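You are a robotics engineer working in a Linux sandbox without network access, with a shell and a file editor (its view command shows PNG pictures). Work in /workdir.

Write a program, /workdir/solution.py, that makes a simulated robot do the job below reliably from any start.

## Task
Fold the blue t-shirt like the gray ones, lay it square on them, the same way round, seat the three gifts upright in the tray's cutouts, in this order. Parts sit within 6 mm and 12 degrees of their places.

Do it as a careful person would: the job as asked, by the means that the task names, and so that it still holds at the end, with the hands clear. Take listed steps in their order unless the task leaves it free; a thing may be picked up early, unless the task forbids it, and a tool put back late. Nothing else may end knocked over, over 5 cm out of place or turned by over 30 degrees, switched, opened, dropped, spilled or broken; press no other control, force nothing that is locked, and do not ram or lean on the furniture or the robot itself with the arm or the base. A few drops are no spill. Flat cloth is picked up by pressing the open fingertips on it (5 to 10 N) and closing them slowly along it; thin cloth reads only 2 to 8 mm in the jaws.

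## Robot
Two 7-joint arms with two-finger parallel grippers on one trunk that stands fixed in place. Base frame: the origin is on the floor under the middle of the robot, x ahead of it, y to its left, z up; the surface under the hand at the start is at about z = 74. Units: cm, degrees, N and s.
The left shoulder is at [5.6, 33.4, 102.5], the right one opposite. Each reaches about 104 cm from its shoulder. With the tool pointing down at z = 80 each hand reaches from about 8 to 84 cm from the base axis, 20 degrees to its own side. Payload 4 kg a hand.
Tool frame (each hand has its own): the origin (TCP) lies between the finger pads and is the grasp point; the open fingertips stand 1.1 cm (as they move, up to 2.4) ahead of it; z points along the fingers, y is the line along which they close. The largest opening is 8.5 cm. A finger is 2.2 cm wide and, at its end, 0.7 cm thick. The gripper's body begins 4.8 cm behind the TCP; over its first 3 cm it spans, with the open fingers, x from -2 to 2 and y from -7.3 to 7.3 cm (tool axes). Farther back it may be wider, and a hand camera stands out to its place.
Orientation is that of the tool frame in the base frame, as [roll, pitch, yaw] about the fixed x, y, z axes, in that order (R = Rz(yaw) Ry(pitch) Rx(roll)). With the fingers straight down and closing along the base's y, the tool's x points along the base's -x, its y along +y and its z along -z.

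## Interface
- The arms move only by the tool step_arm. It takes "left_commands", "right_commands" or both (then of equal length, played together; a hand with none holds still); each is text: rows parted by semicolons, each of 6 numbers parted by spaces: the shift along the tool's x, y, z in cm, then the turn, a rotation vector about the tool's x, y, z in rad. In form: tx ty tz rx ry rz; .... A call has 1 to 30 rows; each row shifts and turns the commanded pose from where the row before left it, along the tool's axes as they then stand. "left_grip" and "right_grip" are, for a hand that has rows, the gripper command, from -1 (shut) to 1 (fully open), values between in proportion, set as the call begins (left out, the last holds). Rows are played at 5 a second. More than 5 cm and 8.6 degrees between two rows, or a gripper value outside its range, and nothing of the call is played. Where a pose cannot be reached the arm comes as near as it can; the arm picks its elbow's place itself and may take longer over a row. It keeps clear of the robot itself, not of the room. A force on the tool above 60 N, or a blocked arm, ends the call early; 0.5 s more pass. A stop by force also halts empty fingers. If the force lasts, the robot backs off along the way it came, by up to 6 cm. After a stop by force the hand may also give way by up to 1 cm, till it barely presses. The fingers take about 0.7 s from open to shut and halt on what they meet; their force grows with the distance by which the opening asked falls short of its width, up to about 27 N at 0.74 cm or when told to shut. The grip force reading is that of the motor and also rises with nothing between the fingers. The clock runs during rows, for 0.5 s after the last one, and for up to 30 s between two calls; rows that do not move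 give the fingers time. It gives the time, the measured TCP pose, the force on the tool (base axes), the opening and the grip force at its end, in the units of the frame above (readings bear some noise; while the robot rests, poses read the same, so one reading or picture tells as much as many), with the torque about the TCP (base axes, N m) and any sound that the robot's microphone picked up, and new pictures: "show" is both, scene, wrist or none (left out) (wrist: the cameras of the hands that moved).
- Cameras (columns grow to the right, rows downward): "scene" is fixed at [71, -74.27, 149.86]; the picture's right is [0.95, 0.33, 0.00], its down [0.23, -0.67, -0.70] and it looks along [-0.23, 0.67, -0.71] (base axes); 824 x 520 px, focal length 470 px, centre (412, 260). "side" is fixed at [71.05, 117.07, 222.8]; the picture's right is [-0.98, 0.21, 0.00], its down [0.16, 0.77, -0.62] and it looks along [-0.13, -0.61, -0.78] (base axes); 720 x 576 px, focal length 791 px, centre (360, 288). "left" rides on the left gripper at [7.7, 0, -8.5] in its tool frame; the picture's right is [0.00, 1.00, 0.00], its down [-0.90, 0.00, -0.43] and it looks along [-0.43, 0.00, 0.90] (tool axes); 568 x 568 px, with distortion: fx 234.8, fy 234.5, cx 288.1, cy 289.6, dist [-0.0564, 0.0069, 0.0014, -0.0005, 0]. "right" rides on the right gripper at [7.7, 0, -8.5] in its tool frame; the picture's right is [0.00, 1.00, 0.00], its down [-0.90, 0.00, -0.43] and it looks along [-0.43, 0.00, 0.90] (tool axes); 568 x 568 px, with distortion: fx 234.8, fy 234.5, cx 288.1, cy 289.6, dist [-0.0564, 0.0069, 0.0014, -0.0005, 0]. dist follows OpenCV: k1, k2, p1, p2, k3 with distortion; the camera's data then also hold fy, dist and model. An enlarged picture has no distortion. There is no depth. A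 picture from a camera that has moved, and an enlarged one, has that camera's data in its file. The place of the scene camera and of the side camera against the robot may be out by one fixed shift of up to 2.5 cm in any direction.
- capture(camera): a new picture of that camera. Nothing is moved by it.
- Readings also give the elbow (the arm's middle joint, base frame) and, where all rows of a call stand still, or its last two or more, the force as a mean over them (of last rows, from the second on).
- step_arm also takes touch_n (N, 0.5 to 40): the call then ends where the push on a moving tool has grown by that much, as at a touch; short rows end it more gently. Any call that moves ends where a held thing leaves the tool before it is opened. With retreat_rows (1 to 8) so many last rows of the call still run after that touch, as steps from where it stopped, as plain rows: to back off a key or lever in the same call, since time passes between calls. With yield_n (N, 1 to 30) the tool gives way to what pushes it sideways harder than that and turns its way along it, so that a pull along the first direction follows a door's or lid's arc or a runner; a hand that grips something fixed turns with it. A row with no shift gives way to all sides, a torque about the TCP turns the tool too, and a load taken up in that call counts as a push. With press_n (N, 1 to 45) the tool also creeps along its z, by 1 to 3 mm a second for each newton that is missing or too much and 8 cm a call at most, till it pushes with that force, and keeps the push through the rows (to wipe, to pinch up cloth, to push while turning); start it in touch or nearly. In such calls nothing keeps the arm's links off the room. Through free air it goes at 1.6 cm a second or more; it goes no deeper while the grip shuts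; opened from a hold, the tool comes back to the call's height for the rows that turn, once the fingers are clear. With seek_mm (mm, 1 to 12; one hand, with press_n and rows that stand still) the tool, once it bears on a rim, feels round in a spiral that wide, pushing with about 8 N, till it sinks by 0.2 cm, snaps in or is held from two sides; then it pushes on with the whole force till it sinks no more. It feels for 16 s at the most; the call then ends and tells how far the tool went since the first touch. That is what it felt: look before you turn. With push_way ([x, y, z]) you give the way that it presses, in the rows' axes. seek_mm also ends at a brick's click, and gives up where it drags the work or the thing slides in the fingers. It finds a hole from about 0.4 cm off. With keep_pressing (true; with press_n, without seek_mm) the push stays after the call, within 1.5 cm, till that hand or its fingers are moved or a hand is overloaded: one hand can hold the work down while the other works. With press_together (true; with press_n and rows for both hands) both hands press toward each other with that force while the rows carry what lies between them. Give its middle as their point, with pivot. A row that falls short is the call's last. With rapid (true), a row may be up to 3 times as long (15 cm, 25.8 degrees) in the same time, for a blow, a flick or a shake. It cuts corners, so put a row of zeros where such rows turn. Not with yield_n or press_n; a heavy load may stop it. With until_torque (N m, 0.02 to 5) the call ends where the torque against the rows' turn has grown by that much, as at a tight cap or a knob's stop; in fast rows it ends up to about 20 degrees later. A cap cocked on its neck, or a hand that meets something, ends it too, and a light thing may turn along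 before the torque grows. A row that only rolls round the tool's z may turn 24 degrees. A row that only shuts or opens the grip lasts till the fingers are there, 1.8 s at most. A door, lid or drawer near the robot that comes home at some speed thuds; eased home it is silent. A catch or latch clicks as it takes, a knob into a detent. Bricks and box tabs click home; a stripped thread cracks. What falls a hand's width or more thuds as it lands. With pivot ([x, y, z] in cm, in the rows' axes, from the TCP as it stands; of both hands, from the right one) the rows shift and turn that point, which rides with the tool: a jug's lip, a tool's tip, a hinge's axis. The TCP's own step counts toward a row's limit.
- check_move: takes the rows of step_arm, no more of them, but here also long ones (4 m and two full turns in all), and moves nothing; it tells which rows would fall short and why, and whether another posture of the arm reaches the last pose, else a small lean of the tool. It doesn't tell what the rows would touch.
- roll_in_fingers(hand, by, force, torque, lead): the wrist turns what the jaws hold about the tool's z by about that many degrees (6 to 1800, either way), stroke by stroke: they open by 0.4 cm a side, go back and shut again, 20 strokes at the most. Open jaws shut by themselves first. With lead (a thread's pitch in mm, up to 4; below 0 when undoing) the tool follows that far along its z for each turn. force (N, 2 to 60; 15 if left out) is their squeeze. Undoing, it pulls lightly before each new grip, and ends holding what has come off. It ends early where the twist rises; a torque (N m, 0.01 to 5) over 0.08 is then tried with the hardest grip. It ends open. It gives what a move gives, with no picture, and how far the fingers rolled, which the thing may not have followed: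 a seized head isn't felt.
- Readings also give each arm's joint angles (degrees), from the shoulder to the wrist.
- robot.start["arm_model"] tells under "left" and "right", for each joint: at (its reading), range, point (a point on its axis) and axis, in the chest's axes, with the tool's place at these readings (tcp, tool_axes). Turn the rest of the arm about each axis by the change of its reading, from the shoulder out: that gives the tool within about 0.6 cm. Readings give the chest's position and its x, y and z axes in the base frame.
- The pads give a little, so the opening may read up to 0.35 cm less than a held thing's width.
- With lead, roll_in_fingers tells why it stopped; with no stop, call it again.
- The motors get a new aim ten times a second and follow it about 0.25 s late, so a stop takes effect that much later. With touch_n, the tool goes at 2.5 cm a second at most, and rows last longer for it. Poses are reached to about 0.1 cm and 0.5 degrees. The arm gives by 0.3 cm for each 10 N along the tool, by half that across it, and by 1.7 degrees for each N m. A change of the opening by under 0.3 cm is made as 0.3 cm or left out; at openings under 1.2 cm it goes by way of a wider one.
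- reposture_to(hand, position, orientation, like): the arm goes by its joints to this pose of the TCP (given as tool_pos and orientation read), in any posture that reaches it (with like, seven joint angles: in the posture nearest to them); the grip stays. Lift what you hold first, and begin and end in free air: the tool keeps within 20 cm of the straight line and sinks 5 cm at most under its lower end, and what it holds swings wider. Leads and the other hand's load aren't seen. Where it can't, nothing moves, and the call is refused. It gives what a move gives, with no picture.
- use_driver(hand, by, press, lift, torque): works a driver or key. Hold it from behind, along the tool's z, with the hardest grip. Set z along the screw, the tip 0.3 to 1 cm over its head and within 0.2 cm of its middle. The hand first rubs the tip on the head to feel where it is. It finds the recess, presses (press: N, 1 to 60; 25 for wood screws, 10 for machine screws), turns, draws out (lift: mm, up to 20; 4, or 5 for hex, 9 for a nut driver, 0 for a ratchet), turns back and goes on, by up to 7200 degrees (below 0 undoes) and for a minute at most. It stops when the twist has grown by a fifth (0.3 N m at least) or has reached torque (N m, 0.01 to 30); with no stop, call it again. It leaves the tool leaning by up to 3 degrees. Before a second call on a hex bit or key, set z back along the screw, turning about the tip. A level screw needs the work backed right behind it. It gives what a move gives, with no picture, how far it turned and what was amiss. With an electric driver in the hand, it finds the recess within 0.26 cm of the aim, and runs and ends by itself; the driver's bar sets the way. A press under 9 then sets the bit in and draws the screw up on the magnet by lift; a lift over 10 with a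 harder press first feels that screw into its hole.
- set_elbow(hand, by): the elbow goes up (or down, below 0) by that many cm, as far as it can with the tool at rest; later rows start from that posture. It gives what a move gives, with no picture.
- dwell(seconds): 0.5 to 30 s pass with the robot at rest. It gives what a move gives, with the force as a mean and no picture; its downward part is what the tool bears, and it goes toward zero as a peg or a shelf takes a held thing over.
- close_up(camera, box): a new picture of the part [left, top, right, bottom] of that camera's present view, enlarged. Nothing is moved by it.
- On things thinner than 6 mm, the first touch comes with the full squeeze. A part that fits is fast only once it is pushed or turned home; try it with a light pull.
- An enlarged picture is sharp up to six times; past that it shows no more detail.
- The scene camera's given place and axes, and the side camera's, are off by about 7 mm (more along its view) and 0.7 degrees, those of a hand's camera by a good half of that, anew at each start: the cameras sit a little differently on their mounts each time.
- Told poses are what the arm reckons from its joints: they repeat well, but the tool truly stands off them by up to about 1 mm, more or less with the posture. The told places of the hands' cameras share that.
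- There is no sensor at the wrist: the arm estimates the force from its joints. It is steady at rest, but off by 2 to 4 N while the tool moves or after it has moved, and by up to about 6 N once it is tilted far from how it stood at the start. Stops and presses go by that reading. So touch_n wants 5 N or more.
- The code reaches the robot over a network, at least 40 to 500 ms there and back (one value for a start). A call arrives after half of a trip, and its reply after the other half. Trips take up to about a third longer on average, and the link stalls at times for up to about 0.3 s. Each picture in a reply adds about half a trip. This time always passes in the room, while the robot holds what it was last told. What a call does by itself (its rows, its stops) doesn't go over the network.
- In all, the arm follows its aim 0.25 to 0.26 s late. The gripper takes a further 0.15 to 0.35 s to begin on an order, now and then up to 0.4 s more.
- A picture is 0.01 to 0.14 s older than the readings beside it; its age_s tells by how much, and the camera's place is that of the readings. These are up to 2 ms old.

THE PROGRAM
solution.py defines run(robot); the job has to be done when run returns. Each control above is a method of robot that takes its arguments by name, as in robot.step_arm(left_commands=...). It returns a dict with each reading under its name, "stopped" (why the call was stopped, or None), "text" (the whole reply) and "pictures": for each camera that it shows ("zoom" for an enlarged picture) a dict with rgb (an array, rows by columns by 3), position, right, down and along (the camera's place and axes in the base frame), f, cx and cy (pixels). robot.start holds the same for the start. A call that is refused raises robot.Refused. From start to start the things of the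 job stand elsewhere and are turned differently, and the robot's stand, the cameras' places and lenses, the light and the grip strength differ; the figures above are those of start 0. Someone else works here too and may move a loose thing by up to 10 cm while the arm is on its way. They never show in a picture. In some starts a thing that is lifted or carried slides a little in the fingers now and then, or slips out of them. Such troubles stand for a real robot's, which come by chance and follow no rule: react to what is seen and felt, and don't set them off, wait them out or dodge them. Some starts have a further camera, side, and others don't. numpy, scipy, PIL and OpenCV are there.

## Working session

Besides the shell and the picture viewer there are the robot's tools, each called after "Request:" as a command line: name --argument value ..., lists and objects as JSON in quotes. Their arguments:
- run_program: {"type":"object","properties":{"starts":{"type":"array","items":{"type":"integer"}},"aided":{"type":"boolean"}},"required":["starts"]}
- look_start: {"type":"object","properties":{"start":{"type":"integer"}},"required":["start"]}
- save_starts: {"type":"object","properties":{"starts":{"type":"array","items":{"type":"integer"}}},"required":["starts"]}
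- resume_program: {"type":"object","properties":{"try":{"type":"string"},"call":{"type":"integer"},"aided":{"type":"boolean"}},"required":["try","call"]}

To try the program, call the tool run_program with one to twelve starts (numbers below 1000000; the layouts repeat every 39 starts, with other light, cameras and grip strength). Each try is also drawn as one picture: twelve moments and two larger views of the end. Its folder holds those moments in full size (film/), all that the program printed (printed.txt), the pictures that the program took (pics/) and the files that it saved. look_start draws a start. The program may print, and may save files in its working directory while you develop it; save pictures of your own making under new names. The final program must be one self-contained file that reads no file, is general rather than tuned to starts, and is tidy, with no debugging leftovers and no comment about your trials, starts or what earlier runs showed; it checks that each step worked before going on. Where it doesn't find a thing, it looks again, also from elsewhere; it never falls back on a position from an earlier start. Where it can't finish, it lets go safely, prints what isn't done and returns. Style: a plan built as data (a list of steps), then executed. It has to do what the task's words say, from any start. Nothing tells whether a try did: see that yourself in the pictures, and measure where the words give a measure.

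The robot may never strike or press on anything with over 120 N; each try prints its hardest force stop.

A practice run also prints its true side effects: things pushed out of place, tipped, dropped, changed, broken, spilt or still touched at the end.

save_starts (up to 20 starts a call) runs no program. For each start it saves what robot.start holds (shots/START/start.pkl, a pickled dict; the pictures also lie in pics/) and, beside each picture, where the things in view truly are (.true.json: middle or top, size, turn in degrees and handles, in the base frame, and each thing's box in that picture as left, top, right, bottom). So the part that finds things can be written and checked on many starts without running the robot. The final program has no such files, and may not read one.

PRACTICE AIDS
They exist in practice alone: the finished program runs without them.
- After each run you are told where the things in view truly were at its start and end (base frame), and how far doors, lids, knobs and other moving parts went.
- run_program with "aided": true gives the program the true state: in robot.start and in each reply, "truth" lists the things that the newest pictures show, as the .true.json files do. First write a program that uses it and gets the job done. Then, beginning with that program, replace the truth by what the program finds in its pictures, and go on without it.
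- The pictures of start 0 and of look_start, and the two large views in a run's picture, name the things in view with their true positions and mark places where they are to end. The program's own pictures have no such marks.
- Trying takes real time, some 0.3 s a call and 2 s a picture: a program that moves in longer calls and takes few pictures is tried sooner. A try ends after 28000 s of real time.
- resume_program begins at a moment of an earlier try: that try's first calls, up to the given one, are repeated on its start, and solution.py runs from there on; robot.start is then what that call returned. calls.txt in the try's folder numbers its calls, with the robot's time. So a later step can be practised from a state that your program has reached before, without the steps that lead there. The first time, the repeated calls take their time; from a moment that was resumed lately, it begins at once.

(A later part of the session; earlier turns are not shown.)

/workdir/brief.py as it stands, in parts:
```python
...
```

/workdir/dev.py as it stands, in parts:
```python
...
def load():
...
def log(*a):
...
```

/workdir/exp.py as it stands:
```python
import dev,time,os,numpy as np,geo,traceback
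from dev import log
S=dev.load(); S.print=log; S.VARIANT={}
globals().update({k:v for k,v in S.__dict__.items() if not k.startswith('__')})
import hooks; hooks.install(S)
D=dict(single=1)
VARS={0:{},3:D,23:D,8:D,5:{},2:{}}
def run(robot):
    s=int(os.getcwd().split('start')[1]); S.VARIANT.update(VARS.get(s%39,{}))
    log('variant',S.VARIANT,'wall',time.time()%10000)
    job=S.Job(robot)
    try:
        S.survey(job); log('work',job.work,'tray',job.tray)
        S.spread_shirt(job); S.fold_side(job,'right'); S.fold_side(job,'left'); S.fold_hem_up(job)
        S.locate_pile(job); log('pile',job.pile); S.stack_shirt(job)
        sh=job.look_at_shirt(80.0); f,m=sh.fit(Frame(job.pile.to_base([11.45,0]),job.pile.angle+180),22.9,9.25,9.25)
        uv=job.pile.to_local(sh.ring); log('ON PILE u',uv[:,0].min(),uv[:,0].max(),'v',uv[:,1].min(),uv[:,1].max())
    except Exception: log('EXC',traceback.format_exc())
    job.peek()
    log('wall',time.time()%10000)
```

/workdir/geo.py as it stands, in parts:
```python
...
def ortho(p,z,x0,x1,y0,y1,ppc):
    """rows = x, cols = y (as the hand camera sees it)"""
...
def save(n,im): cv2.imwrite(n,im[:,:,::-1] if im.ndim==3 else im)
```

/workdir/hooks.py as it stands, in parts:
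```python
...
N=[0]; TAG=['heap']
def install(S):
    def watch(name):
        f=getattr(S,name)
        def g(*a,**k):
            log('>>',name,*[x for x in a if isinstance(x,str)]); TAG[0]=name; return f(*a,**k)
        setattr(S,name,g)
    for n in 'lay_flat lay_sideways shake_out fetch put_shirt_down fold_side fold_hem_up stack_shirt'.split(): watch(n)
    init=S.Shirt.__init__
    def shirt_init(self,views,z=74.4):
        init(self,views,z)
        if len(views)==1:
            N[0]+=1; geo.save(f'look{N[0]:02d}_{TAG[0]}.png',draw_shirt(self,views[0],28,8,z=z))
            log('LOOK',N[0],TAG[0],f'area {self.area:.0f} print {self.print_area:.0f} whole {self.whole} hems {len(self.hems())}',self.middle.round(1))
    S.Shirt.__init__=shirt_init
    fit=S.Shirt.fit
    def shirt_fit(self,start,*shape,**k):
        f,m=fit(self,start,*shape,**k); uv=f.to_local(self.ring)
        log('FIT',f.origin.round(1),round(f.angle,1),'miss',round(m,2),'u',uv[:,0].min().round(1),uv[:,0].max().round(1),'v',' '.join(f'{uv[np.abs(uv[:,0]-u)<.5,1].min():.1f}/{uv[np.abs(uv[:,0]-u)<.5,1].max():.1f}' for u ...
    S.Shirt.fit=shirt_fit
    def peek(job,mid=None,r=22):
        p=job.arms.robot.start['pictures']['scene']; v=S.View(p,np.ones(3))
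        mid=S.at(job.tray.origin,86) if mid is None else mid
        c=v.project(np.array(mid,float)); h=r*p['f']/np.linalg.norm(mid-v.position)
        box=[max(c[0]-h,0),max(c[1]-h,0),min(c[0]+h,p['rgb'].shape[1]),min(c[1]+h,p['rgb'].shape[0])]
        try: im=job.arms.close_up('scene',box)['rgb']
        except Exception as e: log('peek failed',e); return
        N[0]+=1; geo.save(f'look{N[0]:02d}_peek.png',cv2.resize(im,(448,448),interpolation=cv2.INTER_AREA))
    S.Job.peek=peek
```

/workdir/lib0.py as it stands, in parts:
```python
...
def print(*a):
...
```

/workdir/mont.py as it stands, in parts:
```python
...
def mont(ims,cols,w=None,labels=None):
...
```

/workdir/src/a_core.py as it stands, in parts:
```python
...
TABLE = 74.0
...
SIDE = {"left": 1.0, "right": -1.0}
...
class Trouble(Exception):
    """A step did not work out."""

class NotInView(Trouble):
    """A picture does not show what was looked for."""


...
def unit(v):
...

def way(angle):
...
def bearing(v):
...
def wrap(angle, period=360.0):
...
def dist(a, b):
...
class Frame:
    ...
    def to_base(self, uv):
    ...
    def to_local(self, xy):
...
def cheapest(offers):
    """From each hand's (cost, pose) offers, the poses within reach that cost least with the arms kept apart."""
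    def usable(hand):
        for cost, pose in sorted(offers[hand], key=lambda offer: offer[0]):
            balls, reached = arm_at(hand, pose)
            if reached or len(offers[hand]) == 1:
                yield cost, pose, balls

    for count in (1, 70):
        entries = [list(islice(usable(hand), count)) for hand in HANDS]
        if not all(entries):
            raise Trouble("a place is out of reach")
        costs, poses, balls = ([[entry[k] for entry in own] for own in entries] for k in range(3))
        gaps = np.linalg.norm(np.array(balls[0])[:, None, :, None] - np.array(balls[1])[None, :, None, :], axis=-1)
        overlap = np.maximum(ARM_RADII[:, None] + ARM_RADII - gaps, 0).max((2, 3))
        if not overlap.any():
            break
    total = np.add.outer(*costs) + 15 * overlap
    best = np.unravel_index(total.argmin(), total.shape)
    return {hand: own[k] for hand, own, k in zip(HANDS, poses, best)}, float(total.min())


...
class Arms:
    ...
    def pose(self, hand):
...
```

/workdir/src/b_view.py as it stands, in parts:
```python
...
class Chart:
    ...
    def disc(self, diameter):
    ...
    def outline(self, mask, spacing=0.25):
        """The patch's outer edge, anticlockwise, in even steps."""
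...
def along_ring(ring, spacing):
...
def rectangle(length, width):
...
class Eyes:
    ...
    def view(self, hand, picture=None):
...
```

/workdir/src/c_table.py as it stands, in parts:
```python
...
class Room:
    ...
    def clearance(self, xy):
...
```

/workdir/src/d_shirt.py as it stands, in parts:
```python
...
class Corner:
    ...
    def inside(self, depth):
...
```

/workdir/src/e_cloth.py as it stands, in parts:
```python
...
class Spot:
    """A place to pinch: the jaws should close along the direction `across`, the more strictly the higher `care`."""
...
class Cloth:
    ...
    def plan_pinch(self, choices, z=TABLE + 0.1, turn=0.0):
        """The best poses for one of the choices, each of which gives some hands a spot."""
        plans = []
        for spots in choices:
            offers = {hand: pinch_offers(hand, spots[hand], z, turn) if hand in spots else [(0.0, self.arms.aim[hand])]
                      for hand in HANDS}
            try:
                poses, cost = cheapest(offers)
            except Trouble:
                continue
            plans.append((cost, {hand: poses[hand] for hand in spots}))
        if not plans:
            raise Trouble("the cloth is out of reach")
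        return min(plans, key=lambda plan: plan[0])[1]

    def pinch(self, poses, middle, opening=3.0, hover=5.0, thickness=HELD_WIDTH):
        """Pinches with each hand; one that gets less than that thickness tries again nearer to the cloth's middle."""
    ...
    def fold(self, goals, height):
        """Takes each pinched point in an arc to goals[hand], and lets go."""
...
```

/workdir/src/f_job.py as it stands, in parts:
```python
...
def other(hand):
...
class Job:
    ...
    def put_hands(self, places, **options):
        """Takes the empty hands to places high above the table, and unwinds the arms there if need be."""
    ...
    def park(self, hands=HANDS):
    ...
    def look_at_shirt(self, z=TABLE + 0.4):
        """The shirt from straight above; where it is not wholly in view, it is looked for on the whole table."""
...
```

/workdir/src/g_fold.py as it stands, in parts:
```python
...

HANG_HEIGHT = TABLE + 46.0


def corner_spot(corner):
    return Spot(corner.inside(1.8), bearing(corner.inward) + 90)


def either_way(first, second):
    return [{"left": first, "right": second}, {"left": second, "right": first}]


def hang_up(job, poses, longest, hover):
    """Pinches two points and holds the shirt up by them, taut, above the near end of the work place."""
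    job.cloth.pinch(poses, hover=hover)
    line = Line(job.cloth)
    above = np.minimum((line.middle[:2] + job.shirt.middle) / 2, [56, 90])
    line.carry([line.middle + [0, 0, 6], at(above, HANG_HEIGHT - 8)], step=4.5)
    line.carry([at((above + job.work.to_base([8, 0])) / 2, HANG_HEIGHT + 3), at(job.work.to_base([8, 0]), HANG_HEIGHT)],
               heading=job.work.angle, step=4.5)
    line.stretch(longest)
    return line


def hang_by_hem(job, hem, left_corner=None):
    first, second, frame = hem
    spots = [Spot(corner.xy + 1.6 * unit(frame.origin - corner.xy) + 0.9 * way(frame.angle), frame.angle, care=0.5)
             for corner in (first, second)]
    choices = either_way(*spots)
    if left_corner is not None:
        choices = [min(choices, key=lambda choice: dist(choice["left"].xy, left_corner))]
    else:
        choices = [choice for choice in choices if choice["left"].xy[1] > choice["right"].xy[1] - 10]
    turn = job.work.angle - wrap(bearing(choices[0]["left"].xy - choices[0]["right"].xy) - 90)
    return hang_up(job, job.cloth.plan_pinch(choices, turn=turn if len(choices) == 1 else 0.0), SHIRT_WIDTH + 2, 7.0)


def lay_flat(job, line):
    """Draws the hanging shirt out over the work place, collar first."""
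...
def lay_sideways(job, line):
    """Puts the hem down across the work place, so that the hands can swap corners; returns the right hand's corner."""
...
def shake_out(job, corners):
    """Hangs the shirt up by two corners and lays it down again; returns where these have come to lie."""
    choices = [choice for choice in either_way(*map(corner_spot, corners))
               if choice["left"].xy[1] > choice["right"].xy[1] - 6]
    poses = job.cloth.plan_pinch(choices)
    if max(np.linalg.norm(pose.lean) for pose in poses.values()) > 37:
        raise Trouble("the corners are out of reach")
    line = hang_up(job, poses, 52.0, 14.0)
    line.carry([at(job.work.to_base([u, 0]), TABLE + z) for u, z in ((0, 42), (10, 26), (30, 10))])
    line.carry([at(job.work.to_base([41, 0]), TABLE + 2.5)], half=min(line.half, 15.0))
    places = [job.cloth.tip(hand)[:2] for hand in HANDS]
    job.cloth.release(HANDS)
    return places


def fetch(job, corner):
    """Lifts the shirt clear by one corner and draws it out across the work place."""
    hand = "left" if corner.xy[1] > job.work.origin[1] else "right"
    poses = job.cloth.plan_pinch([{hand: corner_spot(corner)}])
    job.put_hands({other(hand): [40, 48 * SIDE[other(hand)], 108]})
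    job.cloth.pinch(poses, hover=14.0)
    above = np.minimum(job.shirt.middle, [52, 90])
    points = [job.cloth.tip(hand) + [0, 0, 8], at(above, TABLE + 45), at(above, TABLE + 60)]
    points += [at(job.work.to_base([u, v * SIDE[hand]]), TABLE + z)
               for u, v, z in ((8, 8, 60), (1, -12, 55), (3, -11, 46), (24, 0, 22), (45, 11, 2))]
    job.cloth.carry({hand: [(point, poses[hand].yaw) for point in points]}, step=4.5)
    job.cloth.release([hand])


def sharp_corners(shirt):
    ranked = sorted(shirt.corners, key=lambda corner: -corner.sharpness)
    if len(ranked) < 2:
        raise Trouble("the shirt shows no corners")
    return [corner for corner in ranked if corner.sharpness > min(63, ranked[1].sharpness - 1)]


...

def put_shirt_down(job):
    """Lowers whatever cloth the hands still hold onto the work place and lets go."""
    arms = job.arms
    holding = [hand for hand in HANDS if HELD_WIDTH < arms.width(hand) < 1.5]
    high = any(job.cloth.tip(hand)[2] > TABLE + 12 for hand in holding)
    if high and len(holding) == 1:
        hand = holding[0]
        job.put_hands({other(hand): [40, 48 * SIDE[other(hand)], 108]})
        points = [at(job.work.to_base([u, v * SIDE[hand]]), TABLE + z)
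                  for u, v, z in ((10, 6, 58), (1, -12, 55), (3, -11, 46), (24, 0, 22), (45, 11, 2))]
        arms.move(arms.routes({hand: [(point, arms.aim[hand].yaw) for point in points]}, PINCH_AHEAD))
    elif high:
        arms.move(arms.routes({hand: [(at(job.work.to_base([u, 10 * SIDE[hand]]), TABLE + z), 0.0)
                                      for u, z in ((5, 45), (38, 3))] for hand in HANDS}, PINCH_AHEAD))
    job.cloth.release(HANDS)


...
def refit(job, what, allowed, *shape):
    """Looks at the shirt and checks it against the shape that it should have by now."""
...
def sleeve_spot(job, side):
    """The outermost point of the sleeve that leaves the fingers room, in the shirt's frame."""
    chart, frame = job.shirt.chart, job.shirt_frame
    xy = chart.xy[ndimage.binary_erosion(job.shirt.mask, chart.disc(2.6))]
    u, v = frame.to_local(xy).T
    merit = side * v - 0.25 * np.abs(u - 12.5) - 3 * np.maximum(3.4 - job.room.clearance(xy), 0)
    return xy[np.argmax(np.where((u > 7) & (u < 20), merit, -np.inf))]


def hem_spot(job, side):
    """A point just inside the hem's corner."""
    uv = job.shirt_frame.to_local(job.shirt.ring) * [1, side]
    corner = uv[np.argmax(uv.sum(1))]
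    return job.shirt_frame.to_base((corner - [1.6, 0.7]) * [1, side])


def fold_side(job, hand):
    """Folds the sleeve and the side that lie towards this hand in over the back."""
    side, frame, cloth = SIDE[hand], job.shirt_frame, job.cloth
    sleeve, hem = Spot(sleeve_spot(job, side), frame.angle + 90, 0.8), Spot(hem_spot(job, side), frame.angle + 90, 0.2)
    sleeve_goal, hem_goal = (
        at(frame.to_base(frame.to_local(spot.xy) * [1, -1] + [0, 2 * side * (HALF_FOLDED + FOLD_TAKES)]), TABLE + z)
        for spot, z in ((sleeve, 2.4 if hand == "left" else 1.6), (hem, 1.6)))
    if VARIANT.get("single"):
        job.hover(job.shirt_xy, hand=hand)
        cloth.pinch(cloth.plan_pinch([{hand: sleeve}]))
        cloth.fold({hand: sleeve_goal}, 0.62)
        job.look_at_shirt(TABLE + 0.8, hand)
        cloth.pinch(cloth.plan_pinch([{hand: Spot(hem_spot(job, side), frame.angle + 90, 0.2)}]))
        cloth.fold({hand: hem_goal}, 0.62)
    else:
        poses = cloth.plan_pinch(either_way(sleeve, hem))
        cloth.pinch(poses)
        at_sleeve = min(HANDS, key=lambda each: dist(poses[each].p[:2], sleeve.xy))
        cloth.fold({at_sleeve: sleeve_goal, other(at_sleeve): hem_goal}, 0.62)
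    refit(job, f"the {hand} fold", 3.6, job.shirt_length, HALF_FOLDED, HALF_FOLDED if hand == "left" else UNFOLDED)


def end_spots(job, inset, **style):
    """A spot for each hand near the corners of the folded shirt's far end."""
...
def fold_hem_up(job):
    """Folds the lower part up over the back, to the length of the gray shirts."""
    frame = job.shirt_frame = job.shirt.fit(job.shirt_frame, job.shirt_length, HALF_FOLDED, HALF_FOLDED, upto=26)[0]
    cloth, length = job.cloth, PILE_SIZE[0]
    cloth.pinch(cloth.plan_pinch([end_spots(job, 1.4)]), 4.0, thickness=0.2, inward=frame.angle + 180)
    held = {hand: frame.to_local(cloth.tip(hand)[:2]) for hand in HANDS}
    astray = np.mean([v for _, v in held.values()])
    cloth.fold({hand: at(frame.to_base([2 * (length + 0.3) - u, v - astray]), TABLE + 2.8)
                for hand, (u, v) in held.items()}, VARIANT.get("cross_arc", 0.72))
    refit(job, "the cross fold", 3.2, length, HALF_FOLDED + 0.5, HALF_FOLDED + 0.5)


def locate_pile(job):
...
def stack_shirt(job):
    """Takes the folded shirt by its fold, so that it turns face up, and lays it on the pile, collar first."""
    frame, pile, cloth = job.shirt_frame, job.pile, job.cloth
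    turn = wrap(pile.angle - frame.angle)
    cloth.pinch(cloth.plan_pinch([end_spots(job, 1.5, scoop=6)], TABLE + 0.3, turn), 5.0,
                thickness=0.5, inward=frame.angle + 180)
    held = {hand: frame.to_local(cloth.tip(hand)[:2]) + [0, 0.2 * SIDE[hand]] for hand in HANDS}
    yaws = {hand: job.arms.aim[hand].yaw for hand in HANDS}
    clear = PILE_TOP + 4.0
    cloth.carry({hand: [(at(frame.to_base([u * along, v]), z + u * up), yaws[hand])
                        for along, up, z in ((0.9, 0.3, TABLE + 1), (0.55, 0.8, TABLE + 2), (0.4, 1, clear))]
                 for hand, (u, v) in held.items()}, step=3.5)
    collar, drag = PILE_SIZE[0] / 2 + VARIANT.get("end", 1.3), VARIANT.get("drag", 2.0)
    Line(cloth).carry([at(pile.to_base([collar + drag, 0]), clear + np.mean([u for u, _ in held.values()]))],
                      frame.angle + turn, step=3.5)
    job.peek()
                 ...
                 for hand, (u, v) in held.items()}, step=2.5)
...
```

```bash
cd /workdir; cat > sub.py <<'E'
def sub(p,*pairs):
    s=open(p).read()
    for a,b in pairs:
        assert a in s,(p,a); s=s.replace(a,b)
    open(p,'w').write(s)
def between(p,a,b,new):
    s=open(p).read(); i=s.index(a); j=s.index(b,i+1) if b else len(s); open(p,'w').write(s[:i]+new+s[j:])
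E
python3 - <<'E'
from sub import *
p='src/g_fold.py'
between(p,'HANG_HEIGHT =','def either_way','''HANG_HEIGHT = TABLE + 46.0
FINGER_ROOM = 3.2           # a pinch keeps this far from the tray, the board and the gifts


def inner_points(job):
    return job.shirt.chart.xy[ndimage.binary_erosion(job.shirt.mask, job.shirt.chart.disc(1.5))]


def clear_point(job, xy, farthest=3.5):
    """This point of the shirt or, where that leaves the fingers no room, the nearest one that does; else None."""
    points = np.vstack([xy, inner_points(job)])
    gaps = np.where(job.room.clearance(points) >= FINGER_ROOM, np.linalg.norm(points - xy, axis=1), np.inf)
    return points[gaps.argmin()] if gaps.min() <= farthest else None


def corner_spot(job, corner):
    xy = clear_point(job, corner.inside(1.8))
    return None if xy is None else Spot(xy, bearing(corner.inward) + 90)


''')
sub(p,("job.cloth.pinch(poses, hover=hover)","job.cloth.pinch(poses, job.shirt.middle, hover=hover)"),
('''    spots = [Spot(corner.xy + 1.6 * unit(frame.origin - corner.xy) + 0.9 * way(frame.angle), frame.angle, care=0.5)
             for corner in (first, second)]
''','''    spots = [Spot(clear_point(job, corner.xy + 1.6 * unit(frame.origin - corner.xy) + 0.9 * way(frame.angle), np.inf),
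                  frame.angle, care=0.5) for corner in (first, second)]
'''),
("either_way(*map(corner_spot, corners))","either_way(*(corner_spot(job, corner) for corner in corners))"))
between(p,'def fetch','    above = np.minimum(job.shirt.middle','''def fetch(job, corners):
    """Lifts the shirt clear by one point, a corner if it can, and draws it out across the work place."""
    z = TABLE + 0.1
    if corners:
        spot = corner_spot(job, min(sharpest(corners), key=lambda corner: dist(corner.xy, job.work.origin)))
    else:
        spot = Spot(clear_point(job, job.work.origin, 99.0), 0.0, care=0.0)
    if spot.xy is None:
        points, back = inner_points(job), job.tray.to_base(np.subtract(PILE_MIDDLE, (8, 0)))
        spot, z = Spot(points[np.linalg.norm(points - back, axis=1).argmin()], job.tray.angle), PILE_TOP + 0.2
    hand = "left" if spot.xy[1] > job.work.origin[1] else "right"
    job.park([other(hand)])
    poses = job.cloth.plan_pinch([{hand: spot}], z)
    job.cloth.pinch(poses, job.shirt.middle, hover=14.0)
''')
between(p,'def sharp_corners','def put_shirt_down','''def sharpest(corners):
    ranked = sorted(corners, key=lambda corner: -corner.sharpness)
    return ranked[:2] + [corner for corner in ranked[2:] if corner.sharpness > 63]


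def pick_corners(corners, laid):
    """The two sharp corners farthest apart; or, after a pair was tried, the corner that hung lowest and its opposite."""
    if laid is None:
        return max(combinations(sharpest(corners), 2), key=lambda pair: dist(pair[0].xy, pair[1].xy))
    across = way(bearing(laid[0] - laid[1]) + 90)
    new = max(corners, key=lambda corner: abs((corner.xy - laid[0]) @ across) + 0.1 * corner.sharpness)
    far = max(laid, key=lambda place: dist(place, new.xy))
    return new, min((corner for corner in corners if corner is not new),
                    key=lambda corner: dist(corner.xy, far) - 0.03 * corner.sharpness)


def spread_shirt(job):
    """Brings the shirt flat and face down into the work place, collar towards the robot."""
    laid = left_corner = None
    hem_tries, two_handed = 0, True
    for _ in range(18):
        shirt = job.look_at_shirt()
        flat, face_up = shirt.flat(1.4 + 0.3 * hem_tries), shirt.print_area > 5
        if flat and not face_up and abs(wrap(flat[0].angle - job.work.angle)) < 20 and dist(flat[0].origin, job.work.origin) < 7:
            job.shirt_frame, job.shirt_length = flat
            return
        corners = [corner for corner in shirt.corners if corner_spot(job, corner)]
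        hems = [hem for hem in shirt.hems() if two_handed and hem[0] in corners and hem[1] in corners]
        in_line = hems and abs(wrap(hems[0][2].angle + 180 - job.work.angle)) < 20
        in_middle = job.room.clearance(shirt.middle) > 0 and shirt.middle[1] > job.tray.origin[1]
        try:
            if in_line and face_up and shirt.area > 1150:
                left_corner, hem_tries = lay_sideways(job, hang_by_hem(job, hems[0])), 0
            elif hems and hem_tries < 3:
                hem_tries += 1
                lay_flat(job, hang_by_hem(job, hems[0], left_corner))
                laid = left_corner = None
            elif two_handed and in_middle and len(corners) > 1:
                hem_tries, left_corner = 0, None
                laid = shake_out(job, pick_corners(corners, laid))
            else:
                hem_tries, left_corner, laid = 0, None, None
                fetch(job, corners)
            job.shirt_xy, two_handed = job.work.to_base([21, 0]), True
        except Trouble as trouble:
            print(f"spreading the shirt: {trouble}")
            put_shirt_down(job)
            laid = left_corner = None
            two_handed = not isinstance(trouble, OutOfReach)
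    raise Trouble("the shirt does not lie flat")


''')
sub(p,('raise Trouble("the corners are out of reach")','raise OutOfReach("the corners are out of reach")'),
("        job.put_hands({other(hand): [40, 48 * SIDE[other(hand)], 108]})\n","        job.park([other(hand)])\n"),
("    return job.shirt_frame.to_base((corner - [1.6, 0.7]) * [1, side])","    return clear_point(job, job.shirt_frame.to_base((corner - [1.6, 0.7]) * [1, side]), np.inf)"),
("3 * np.maximum(3.4 - job.room.clearance(xy), 0)","3 * np.maximum(FINGER_ROOM + 0.2 - job.room.clearance(xy), 0)"))
between(p,'    if VARIANT.get("single")','    refit(job, f"the {hand} fold"','''    poses = {}
    with suppress(OutOfReach):
        poses = cloth.plan_pinch(either_way(sleeve, hem))
    at_sleeve = min(poses, key=lambda each: dist(poses[each].p[:2], sleeve.xy), default=None)
    if (poses and abs(wrap(poses[at_sleeve].yaw - frame.angle, 180)) < 20
            and max(np.linalg.norm(pose.lean) for pose in poses.values()) < 33):
        cloth.pinch(poses, job.shirt.middle)
        cloth.fold({at_sleeve: sleeve_goal, other(at_sleeve): hem_goal}, 0.62)
    else:
        for goal in (sleeve_goal, hem_goal):
            if goal is hem_goal:
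                job.look_at_shirt(TABLE + 0.8)
            spot = sleeve if goal is sleeve_goal else Spot(hem_spot(job, side), hem.across, hem.care)
            job.park([other(hand)])
            cloth.pinch(cloth.plan_pinch([{hand: spot}]), job.shirt.middle)
            cloth.fold({hand: goal}, 0.62)
''')
sub(p,("end_spots(job, 1.4)]), 4.0, thickness=0.2, inward=frame.angle + 180)","end_spots(job, 1.4)]), job.shirt.middle, 4.0, thickness=0.2)"),
('VARIANT.get("cross_arc", 0.72)','0.72'),
("""TABLE + 0.3, turn), 5.0,
                thickness=0.5, inward=frame.angle + 180)""","""TABLE + 0.3, turn), job.shirt.middle, 5.0,
                thickness=0.5)"""),
('''PILE_SIZE[0] / 2 + VARIANT.get("end", 1.3), VARIANT.get("drag", 2.0)''','PILE_SIZE[0] / 2 + 1.3, 2.0'),
("    job.peek()\n",""),
('''    frame, pile, cloth = job.shirt_frame, job.pile, job.cloth
''','''    locate_pile(job)
    frame, pile, cloth = job.shirt_frame, job.pile, job.cloth
'''))
open(p,'a').write('''

def square_shirt(job):
    """Checks that the shirt lies face up with its edges over those of the pile."""
    shirt = job.look_at_shirt(PILE_TOP + 1.0)
    uv = job.pile.to_local(shirt.ring)
    beyond = np.concatenate([uv.max(0), -uv.min(0)]) - np.tile(PILE_SIZE, 2) / 2
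    if beyond.max() > 2.0 or beyond.min() < -2.6 or shirt.print_area < 5:
        raise Trouble("the shirt does not lie square on the pile")
''')
sub('src/a_core.py',('class NotInView(Trouble):','''class OutOfReach(Trouble):
    """The arms cannot take the poses that were wanted."""


class NotInView(Trouble):'''),('raise Trouble("a place is out of reach")','raise OutOfReach("a place is out of reach")'))
sub('src/e_cloth.py',('raise Trouble("the cloth is out of reach")','raise OutOfReach("the cloth is out of reach")'),("            except Trouble:\n                continue","            except OutOfReach:\n                continue"))
s=open('hooks.py').read()
s=s.replace("fold_hem_up stack_shirt'.split(): watch(n)","fold_hem_up stack_shirt'.split(): watch(n)\n    gift_hooks(S)")
s+='''
def gift_hooks(S):
    def tile(view,mid,z,pts,tag):
        p=dict(rgb=view.rgb,position=view.position,right=view.axes[:,0],down=view.axes[:,1],along=view.axes[:,2],f=view.focal[0],fy=view.focal[1],cx=view.centre[0],cy=view.centre[1])
        im=geo.ortho(p,z,mid[0]-6,mid[0]+6,mid[1]-6,mid[1]+6,20).copy()
        for q in pts: cv2.circle(im,tuple(int(x) for x in((q-mid+6)*20)[::-1]),0,(0,255,255),1)
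        N[0]+=1; geo.save(f'gift{N[0]:02d}_{tag}.png',im)
    mg=S.measure_gift
    def measure_gift(view,g):
        m=g.frame.origin
        try: mg(view,g)
        except S.Trouble: tile(view,m,74+g.height,[],g.name+'X'); log('GIFT',g.name,'not seen at',m.round(1)); raise
        tile(view,m,74+g.height,g.outline(),g.name); log('GIFT',g.name,g.frame.origin.round(2),round(g.frame.angle,1),g.upright)
    S.measure_gift=measure_gift
    mc=S.measure_cutout
    def measure_cutout(view,place):
        try: f,l,w=mc(view,place)
        except S.Trouble: tile(view,place.origin,75.55,[],'cutX'); log('CUT not seen'); raise
        tile(view,place.origin,75.55,f.to_base(S.along_ring(S.rectangle(l,w),.3)),'cut'); log('CUT',f.origin.round(2),round(f.angle,1),round(l,2),round(w,2)); return f,l,w
    S.measure_cutout=measure_cutout
def plan_hooks(S,jobs):
    for st in S.PLAN:
        def wrapped(job,*a,st=st,f=st.action):
            jobs[:]=[job]; log('==',st.name); TAG[0]=f.__name__
            f(job,*a)
            if f.__name__=='calibrate': log('SHIFT',job.eyes.shift)
            if f.__name__=='survey': log('work',job.work,'tray',job.tray)
            if f.__name__=='locate_gifts': log('relay',job.relay)
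        wrapped.__name__=st.action.__name__; st.action=wrapped
'''
open('hooks.py','w').write(s)
open('exp.py','w').write('''import dev,time,os,numpy as np,geo,traceback
from dev import log
S=dev.load()
def both(*a): log(*a); print(*a)
S.print=both
import hooks; hooks.install(S)
JOBS=[]; hooks.plan_hooks(S,JOBS)
def run(robot):
    s=int(os.getcwd().split('start')[1]); t0=time.time()
    if 1000<=s<2000: S.PLAN[:]=S.PLAN[:1]+S.PLAN[7:]
    try: S.run(robot)
    except Exception: both('EXC',traceback.format_exc())
    JOBS[0].peek()
    log('wall',time.time()-t0)
''')
E
python3 -c "import exp"; python3 -m pyflakes --version 2>/dev/null; python3 - <<'E'
for l in (1,10,23,8,3,24,0,15): print(l,[s for s in range(1000,1040) if s%39==l])
E
```

```text
1 [1015]
10 [1024]
23 [1037]
8 [1022]
3 [1017]
24 [1038]
0 [1014]
15 [1029]
```

Request:
run_program --starts '[1015,1024,1037,1022,1038,1029]'

```text
start 1015: the program ran to its end; ended at 342 s after 231 calls; force stops 0; side effects: none; picture: runs/014_start1015/film.png
truly, at the start (base frame, cm): blue t-shirt middle [51.7, -0.9, 77.2], its own corners (two of the hem, then the upper outer ends) [[59.6, -0.4, 74.1], [52.4, -1.3, 74.1], [46.8, 8.9, 74.1], [57.2, -8.6, 74.1]], the middle of its top edge [43.3, 1.3, 74.5], 20% lying open; gift tray middle [53.5, -43.0, 74.9], turned -105.0 degrees; soap tin middle [58.0, 31.9, 76.5], turned -171.0 degrees; coin purse middle [56.0, 22.4, 75.8], turned -3.0 degrees; suede brush middle [52.2, 47.4, 75.5], turned 76.0 degrees; gift board middle [59.3, 33.8, 74.6], turned -93.0 degrees; folded gray t-shirt middle [48.3, -41.8, 77.5], turned -104.0 degrees; folded gray t-shirt middle [48.7, -42.3, 75.4], turned -105.0 degrees
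truly, at the end (base frame, cm): blue t-shirt middle [65.6, -25.6, 76.2], its own corners (two of the hem, then the upper outer ends) [[75.9, -24.2, 74.2], [69.1, -22.5, 74.2], [62.6, -11.4, 74.1], [69.3, -31.3, 74.1]], the middle of its top edge [57.5, -18.5, 74.7], 24% lying open; gift tray middle [53.5, -43.0, 74.9], turned -105.0 degrees; soap tin middle [67.3, -39.2, 76.2], turned 31.0 degrees; coin purse middle [56.0, 22.3, 75.8], turned -3.0 degrees; suede brush middle [52.2, 47.4, 75.5], turned 76.0 degrees; folded gray t-shirt middle [48.3, -41.8, 77.5], turned -104.0 degrees; folded gray t-shirt middle [48.7, -42.3, 75.4], turned -105.0 degrees; gift board middle [59.3, 33.8, 74.6], turned -93.0 degrees
seat the tin: the tin sits askew
seat the tin: the tin's cutout is not in view
bring the tin: the tin is nowhere to be seen
bring the tin: the tin is nowhere to be seen
bring the tin: the tin is nowhere to be seen
bring the tin: the tin is nowhere to be seen
bring the tin: the tin is nowhere to be seen
bring the tin: the tin is nowhere to be seen
Not done: bring the tin; calibrate the right camera; seat the tin; bring the purse; seat the purse; bring the brush; stand the brush up; seat the brush; take the hands away

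start 1024: the program ran to its end; ended at 381 s after 212 calls; force stops 0; side effects: none; picture: runs/014_start1024/film.png
truly, at the start (base frame, cm): blue t-shirt middle [58.1, -53.6, 77.2], its own corners (two of the hem, then the upper outer ends) [[66.0, -53.0, 74.1], [58.8, -54.0, 74.1], [53.0, -43.9, 74.1], [63.8, -61.2, 74.1]], the middle of its top edge [49.7, -51.5, 74.5], 21% lying open; gift tray middle [46.5, -24.8, 74.9], turned -79.0 degrees; soap tin middle [41.2, 48.1, 76.0], turned 129.0 degrees; coin purse middle [59.2, 35.7, 75.9], turned -44.0 degrees; suede brush middle [65.5, 49.0, 75.5], turned 177.0 degrees; folded gray t-shirt middle [41.2, -25.9, 77.5], turned -79.0 degrees; folded gray t-shirt middle [41.9, -25.2, 75.4], turned -79.0 degrees; gift board middle [52.9, 46.6, 74.6], turned -84.0 degrees
truly, at the end (base frame, cm): blue t-shirt middle [58.1, -53.6, 77.2], its own corners (two of the hem, then the upper outer ends) [[66.0, -53.0, 74.1], [58.8, -54.0, 74.1], [53.0, -43.9, 74.1], [63.8, -61.2, 74.1]], the middle of its top edge [49.7, -51.5, 74.5], 21% lying open; gift tray middle [46.4, -24.3, 74.9], turned -78.0 degrees; soap tin middle [57.0, -14.8, 75.7], turned 39.0 degrees; coin purse middle [58.6, -22.3, 75.5], turned -78.0 degrees; suede brush middle [48.0, 4.1, 75.5], turned 136.0 degrees; gift board middle [52.9, 46.6, 74.6], turned -84.0 degrees; folded gray t-shirt middle [41.3, -25.5, 77.5], turned -78.0 degrees; folded gray t-shirt middle [42.0, -24.8, 75.4], turned -79.0 degrees
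seat the purse: the purse sits askew
seat the purse: the purse sits askew
bring the brush: a move ended early: fell short
bring the brush: a move ended early: fell short
bring the brush: a move ended early: fell short
bring the brush: a move ended early: fell short
bring the brush: a move ended early: fell short
bring the brush: a move ended early: fell short
Not done: bring the brush; stand the brush up; seat the brush; take the hands away

start 1037: the program ran to its end; ended at 572 s after 280 calls; force stops 0; side effects: none; picture: runs/014_start1037/film.png
truly, at the start (base frame, cm): blue t-shirt middle [57.3, 20.9, 77.2], its own corners (two of the hem, then the upper outer ends) [[49.4, 20.5, 74.1], [56.6, 21.4, 74.1], [62.2, 11.1, 74.1], [51.8, 28.6, 74.1]], the middle of its top edge [65.7, 18.7, 74.5], 21% lying open; gift tray middle [61.0, -13.9, 74.9], turned -68.0 degrees; soap tin middle [60.7, 63.7, 76.5], turned -117.0 degrees; coin purse middle [64.4, 43.4, 75.8], turned 26.0 degrees; suede brush middle [69.0, 58.1, 76.5], turned 96.0 degrees; gift board middle [63.7, 56.1, 74.6], turned -76.0 degrees; folded gray t-shirt middle [56.0, -15.9, 77.5], turned -68.0 degrees; folded gray t-shirt middle [56.6, -15.9, 75.4], turned -69.0 degrees
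truly, at the end (base frame, cm): blue t-shirt middle [56.5, 19.2, 76.9], its own corners (two of the hem, then the upper outer ends) [[49.0, 20.1, 74.1], [56.0, 20.8, 74.1], [62.4, 11.1, 74.1], [50.7, 28.0, 74.1]], the middle of its top edge [65.8, 18.8, 74.6], 22% lying open; gift tray middle [61.3, -13.8, 74.9], turned -69.0 degrees; soap tin middle [70.0, -2.6, 75.7], turned 166.0 degrees; coin purse middle [73.1, -9.9, 75.5], turned -69.0 degrees; suede brush middle [75.6, -16.6, 75.7], turned 111.0 degrees; gift board middle [63.7, 56.1, 74.6], turned -76.0 degrees
seat the brush: the brush sits askew
seat the brush: the brush sits askew
seat the brush: the brush sits askew
seat the brush: the brush sits askew
seat the brush: the brush sits askew
seat the brush: the brush sits askew
Not done: seat the brush; take the hands away

start 1022: the program ran to its end; ended at 287 s after 151 calls; force stops 0; side effects: none; picture: runs/014_start1022/film.png
truly, at the start (base frame, cm): blue t-shirt middle [47.3, 15.9, 77.2], its own corners (two of the hem, then the upper outer ends) [[39.4, 15.5, 74.1], [46.6, 16.4, 74.1], [52.2, 6.1, 74.1], [41.8, 23.6, 74.1]], the middle of its top edge [55.7, 13.7, 74.5], 21% lying open; gift tray middle [61.2, -18.3, 74.9], turned -16.0 degrees; soap tin middle [63.7, 42.6, 76.1], turned -31.0 degrees; coin purse middle [49.7, 56.1, 76.3], turned 75.0 degrees; suede brush middle [61.0, 57.8, 76.5], turned 74.0 degrees; gift board middle [53.0, 49.5, 74.6], turned -90.0 degrees; folded gray t-shirt middle [59.8, -23.5, 77.5], turned -16.0 degrees; folded gray t-shirt middle [60.2, -23.0, 75.4], turned -16.0 degrees
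truly, at the end (base frame, cm): blue t-shirt middle [45.8, 13.8, 76.1], its own corners (two of the hem, then the upper outer ends) [[39.7, 16.8, 74.1], [47.8, 16.9, 74.2], [53.0, 6.3, 74.1], [40.7, 23.6, 74.1]], the middle of its top edge [56.5, 15.8, 74.5], 24% lying open; gift tray middle [61.2, -18.3, 74.9], turned -16.0 degrees; soap tin middle [57.8, -4.4, 76.3], turned -56.0 degrees; coin purse middle [65.3, -6.6, 75.5], turned -16.0 degrees; suede brush middle [72.2, -8.5, 75.7], turned -16.0 degrees; gift board middle [53.0, 49.5, 74.6], turned -90.0 degrees; folded gray t-shirt middle [59.8, -23.4, 77.5], turned -16.0 degrees
seat the brush: the brush sits askew
The shirt lies folded on the pile and the three gifts are seated.

start 1038: the program ran to its end; ended at 599 s after 284 calls; force stops 0; side effects: none; picture: runs/014_start1038/film.png
truly, at the start (base frame, cm): blue t-shirt middle [52.3, 5.9, 77.2], its own corners (two of the hem, then the upper outer ends) [[44.4, 5.5, 74.1], [51.6, 6.4, 74.1], [57.2, -3.9, 74.1], [46.8, 13.6, 74.1]], the middle of its top edge [60.7, 3.7, 74.5], 21% lying open; gift tray middle [55.9, -38.8, 74.9], turned -89.0 degrees; soap tin middle [52.5, 48.5, 76.5], turned 167.0 degrees; coin purse middle [49.8, 40.7, 76.3], turned 4.0 degrees; suede brush middle [60.9, 41.8, 76.5], turned -77.0 degrees; gift board middle [58.6, 39.7, 74.6], turned -91.0 degrees; folded gray t-shirt middle [50.5, -38.9, 77.5], turned -89.0 degrees; folded gray t-shirt middle [51.2, -38.9, 75.4], turned -90.0 degrees
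truly, at the end (base frame, cm): blue t-shirt middle [55.3, 4.3, 76.1], its own corners (two of the hem, then the upper outer ends) [[47.9, 6.9, 74.2], [55.5, 7.1, 74.2], [61.2, -2.9, 74.8], [46.5, 12.8, 74.1]], the middle of its top edge [64.8, 6.8, 74.5], 24% lying open; gift tray middle [55.5, -39.7, 74.9], turned -92.0 degrees; soap tin middle [48.1, -0.1, 75.7], turned 119.0 degrees; coin purse middle [49.8, 40.7, 76.3], turned 4.0 degrees; suede brush middle [60.9, 41.8, 76.5], turned -77.0 degrees; folded gray t-shirt middle [50.2, -39.5, 77.5], turned -92.0 degrees; folded gray t-shirt middle [50.8, -39.7, 75.4], turned -92.0 degrees; gift board middle [58.6, 39.7, 74.6], turned -91.0 degrees
seat the tin: the tin sits askew
bring the tin: a move ended early: stopped in row 15 (right hand): the held thing left the tool; the commanded pose is now the measured one
seat the tin: the tin sits askew
seat the tin: the tin sits askew
seat the tin: the tin sits askew
seat the tin: the tin sits askew
seat the tin: the tin does not go into its cutout
Not done: seat the tin; bring the purse; seat the purse; bring the brush; stand the brush up; seat the brush; take the hands away

start 1029: the program ran to its end; ended at 486 s after 249 calls; force stops 0; side effects: none; picture: runs/014_start1029/film.png
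truly, at the start (base frame, cm): blue t-shirt middle [69.2, -43.5, 77.2], its own corners (two of the hem, then the upper outer ends) [[77.1, -43.0, 74.1], [69.9, -43.9, 74.1], [64.2, -33.7, 74.1], [74.8, -51.1, 74.1]], the middle of its top edge [60.8, -41.3, 74.5], 20% lying open; gift tray middle [61.7, -15.7, 74.9], turned -97.0 degrees; soap tin middle [58.6, 55.5, 76.5], turned -108.0 degrees; coin purse middle [61.0, 45.4, 75.8], turned -85.0 degrees; suede brush middle [69.1, 65.0, 76.5], turned 171.0 degrees; folded gray t-shirt middle [56.4, -15.0, 77.5], turned -97.0 degrees; folded gray t-shirt middle [56.9, -15.7, 75.4], turned -98.0 degrees
truly, at the end (base frame, cm): blue t-shirt middle [69.2, -43.5, 77.2], its own corners (two of the hem, then the upper outer ends) [[77.1, -43.0, 74.1], [69.9, -43.9, 74.1], [64.2, -33.7, 74.1], [74.8, -51.1, 74.1]], the middle of its top edge [60.8, -41.3, 74.5], 20% lying open; gift tray middle [61.8, -15.9, 74.9], turned -98.0 degrees; soap tin middle [75.1, -10.5, 75.7], turned 25.0 degrees; coin purse middle [61.1, 45.3, 75.8], turned -85.0 degrees; suede brush middle [69.1, 65.0, 76.5], turned 171.0 degrees; gift board middle [61.5, 56.6, 74.6], turned -85.0 degrees
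seat the tin: the tin sits askew
seat the tin: the tin sits askew
seat the tin: the tin sits askew
seat the tin: the tin sits askew
seat the tin: the tin sits askew
seat the tin: the tin sits askew
Not done: seat the tin; bring the purse; seat the purse; bring the brush; stand the brush up; seat the brush; take the hands away
```

```bash
cd /workdir; cat > gl.py <<'E'
import sys,glob,cv2
from mont import mont
def gsheet(runs,out,n=12,cols=12,w=150,pat='gift*.png',skip=0):
    ims=[];lab=[]
    for r in runs:
        for f in sorted(glob.glob(f'{r}/{pat}'))[skip:skip+n]: ims.append(cv2.imread(f)); lab.append(r.split('start')[1][-2:]+' '+f.split('gift')[-1][:-4])
    cv2.imwrite(out,mont(ims,cols,w,lab))
E
python3 -c "
from gl import *
gsheet(sorted(glob.glob('runs/014_*')),'v/a.png',n=6,cols=12,w=150,pat='gift*cut*.png')"
for r in runs/014_*; do echo $r; grep -E "^(CUT|SHIFT|relay|wall|seat)" $r/log.txt | head -11 | tr '\n' ';' | sed 's/array//g; s/  */ /g' | cut -c1-600; echo; done; python3 brief.py runs/014_start1029 | sed -n '/== seat the tin/,/== bring/p' | head -32 | cut -c1-150
```

```text
runs/014_start1015
relay [48. 0.];SHIFT {'left': ([-0.01019581, -0.14793357, -0.07085067]), 'right': ([0., 0., 0.])};SHIFT {'left': ([-0.01019581, -0.14793357, -0.07085067]), 'right': ([0.26142731, 0.18708358, 0.08960101])};CUT [ 67.09 -39.29] -15 5.39 5.39;CUT [ 67.17 -39.69] -15 6.44 5.76;seat the tin: the tin sits askew;SHIFT {'left': ([-0.01019581, -0.14793357, -0.07085067]), 'right': ([0.24609823, 0.17297134, 0.08284215])};CUT [ 67.07 -39.26] -15 5.39 5.39;CUT not seen;CUT not seen;CUT not seen;

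runs/014_start1022
relay [40. 6.];SHIFT {'left': ([ 0.26079344, -0.62245172, -0.29811435]), 'right': ([0., 0., 0.])};SHIFT {'left': ([ 0.26079344, -0.62245172, -0.29811435]), 'right': ([-0.08394568, 0.13804272, 0.06611359])};CUT [57.65 -4.62] 75 5.54 5.53;CUT [57.74 -4.88] 75 5.88 5.71;CUT [65.2 -6.76] 73.6 7.04 4.99;CUT [65.29 -6.88] 73.6 7.28 5.22;CUT [72.14 -8.73] 73.7 7.44 3.34;CUT [72.41 -8.86] 74.0 8.01 3.95;seat the brush: the brush sits askew;CUT [72.08 -8.8 ] 73.7 7.45 3.34;

runs/014_start1024
relay [48. 4.];SHIFT {'left': ([-0.53222262, -0.00811054, -0.00388443]), 'right': ([0., 0., 0.])};SHIFT {'left': ([-0.53222262, -0.00811054, -0.00388443]), 'right': ([ 0.24417687, -0.55987719, -0.26814517])};CUT [ 57.23 -15.38] 12 5.14 5.14;CUT [ 57.19 -15.56] 12 5.62 5.37;CUT [ 58.7 -23.04] 11.0 6.55 4.64;CUT [ 58.72 -23.31] 11.3 6.63 5.22;seat the purse: the purse sits askew;CUT [ 58.72 -23.06] 10.9 6.54 4.64;CUT [ 58.81 -23.33] 11.2 6.64 5.19;seat the purse: the purse sits askew;

runs/014_start1029
relay [54. 12.];SHIFT {'left': ([ 0.17486317, -0.15639281, -0.0749021 ]), 'right': ([0., 0., 0.])};SHIFT {'left': ([ 0.17486317, -0.15639281, -0.0749021 ]), 'right': ([-0.56973227, 0.00698581, 0.00334575])};CUT [ 74.99 -10.19] -9 5.26 5.26;CUT [ 75.06 -10.48] -9 5.9 5.53;seat the tin: the tin sits askew;SHIFT {'left': ([ 0.17486317, -0.15639281, -0.0749021 ]), 'right': ([-0.58128858, 0.01099312, 0.005265 ])};CUT [ 75.04 -10.36] -9 5.25 5.25;CUT [ 75.11 -10.69] -9 5.94 5.54;seat the tin: the tin sits askew;SHIFT {'left': ([ 0.17486317, -0.15639281, -0.0749021 ]), 'right': ([-5.71511907e-01, -4.

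runs/014_start1037
relay [44. 8.];SHIFT {'left': ([0.33340254, 0.31083871, 0.14887175]), 'right': ([0., 0., 0.])};SHIFT {'left': ([0.33340254, 0.31083871, 0.14887175]), 'right': ([-0.05422146, 0.01875456, 0.00898223])};CUT [69.77 -2.77] 21 5.31 5.31;CUT [70.01 -2.83] 21 5.77 5.67;CUT [72.93 -9.96] 21.0 6.77 4.79;CUT [ 73.1 -10.16] 20.9 6.91 5.3;CUT [ 75.57 -16.67] 21.0 7.17 3.22;CUT [ 75.6 -17.03] 20.9 7.4 3.95;seat the brush: the brush sits askew;CUT [ 75.58 -16.66] 21.0 7.17 3.22;

runs/014_start1038
relay [48. 0.];SHIFT {'left': ([-0.07990172, -0.34496007, -0.16521369]), 'right': ([0., 0., 0.])};SHIFT {'left': ([-0.07990172, -0.34496007, -0.16521369]), 'right': ([ 0.29998473, -0.62446453, -0.29907836])};CUT [ 67.97 -31.53] 3 5.25 5.25;CUT [ 68.07 -31.88] 3 5.95 5.54;CUT [ 68.07 -31.9 ] 3 6.02 5.49;seat the tin: the tin sits askew;SHIFT {'left': ([-0.07990172, -0.34496007, -0.16521369]), 'right': ([ 0.28973421, -0.62547074, -0.29956026])};CUT [ 67.94 -31.94] 3 5.25 5.24;CUT [ 67.96 -31.95] 3 5.25 5.25;CUT [ 67.96 -32.59] 3 6.05 5.52;

   == seat the tin
#38  3s sim 4.5  r[67.6,-13.7,89.9]F[0,1,-1]w8.52/0.1
#39 close 1s {'camera': 'right', 'box': [193, 60, 
   CUT [ 74.99 -10.19] -9 5.26 5.26
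#40  2s sim 3.0  r[49.1,6.9,90.8]F[2,-2,-1]w8.52/0.1
#41 close 1s {'camera': 'right', 'box': [190, 58, 
   GIFT tin [54.14 11.95] 0.0 True
#42  2s sim 2.7  r[54.2,11.5,80.4]F[0,-1,-2]w7.84/0.1
#43  1s sim 0.9  r[54.0,11.9,80.8]F[2,-3,-1]w7.84/0.0
#44  2s sim 1.9  r[53.9,11.8,77.7]F[2,-2,0]w7.8/0.1
#45  2s sim 2.1  r[53.9,11.9,77.8]F[2,-1,1]w5.16/21.1
#46  4s sim 3.3  r[74.3,-0.3,82.2]F[0,0,0]w5.16/20.8 ! right hand out of reach, approached as far as the arm can: row 11 (row 11: joint 4 at its end (
#47  2s sim 1.9  r[74.8,-10.2,82.1]F[0,-1,2]w5.16/20.5
#48  2s sim 1.4  r[74.8,-10.1,79.8]F[1,-2,-1]w5.16/20.7
#49  1s sim 0.9  r[74.8,-10.2,80.0]F[0,-2,-2]w5.16/20.3
#50  3s sim 2.7  r[74.8,-10.2,78.2]F[-1,-1,1]w5.16/20.4 ! stopped in row 9 (right hand): the force on the tool changed by as much as was asked; the co
#51  2s sim 1.9  r[74.8,-10.2,78.2]F[-1,-1,1]w6.68/0.1
#52  2s sim 2.3  r[74.8,-10.2,88.9]F[-1,-2,-1]w6.68/0.0
#53  1s sim 1.7  r[67.4,-13.4,90.0]F[-1,-1,-2]w6.68/0.0
#54 close 1s {'camera': 'right', 'box': [197, 59, 
   CUT [ 75.06 -10.48] -9 5.9 5.53
   seat the tin: the tin sits askew
   >> put_shirt_down
#55  1s sim 2.3  l[40.1,48.1,107.9]F[-1,0,1]w3.48/0.0 r[67.5,-13.4,90.0]F[-1,-1,-2]w3.48/0.1
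#56  1s sim 1.5  l[40.1,48.1,114.0]F[-1,0,2]w3.48/0.1 r[67.5,-13.5,99.9]F[-2,0,0]w3.48/0.2
   == bring the tin
   == seat the tin
#76  4s sim 4.5  r[67.5,-13.5,90.0]F[0,0,-1]w6.6/0.1
#77 close 1s {'camera': 'right', 'box': [197, 59, 
   CUT [ 75.04 -10.36] -9 5.25 5.25
#78  2s sim 2.9  r[48.4,6.6,91.0]F[0,-1,0]w6.6/0.1
#79 close 1s {'camera': 'right', 'box': [195, 60, 
```

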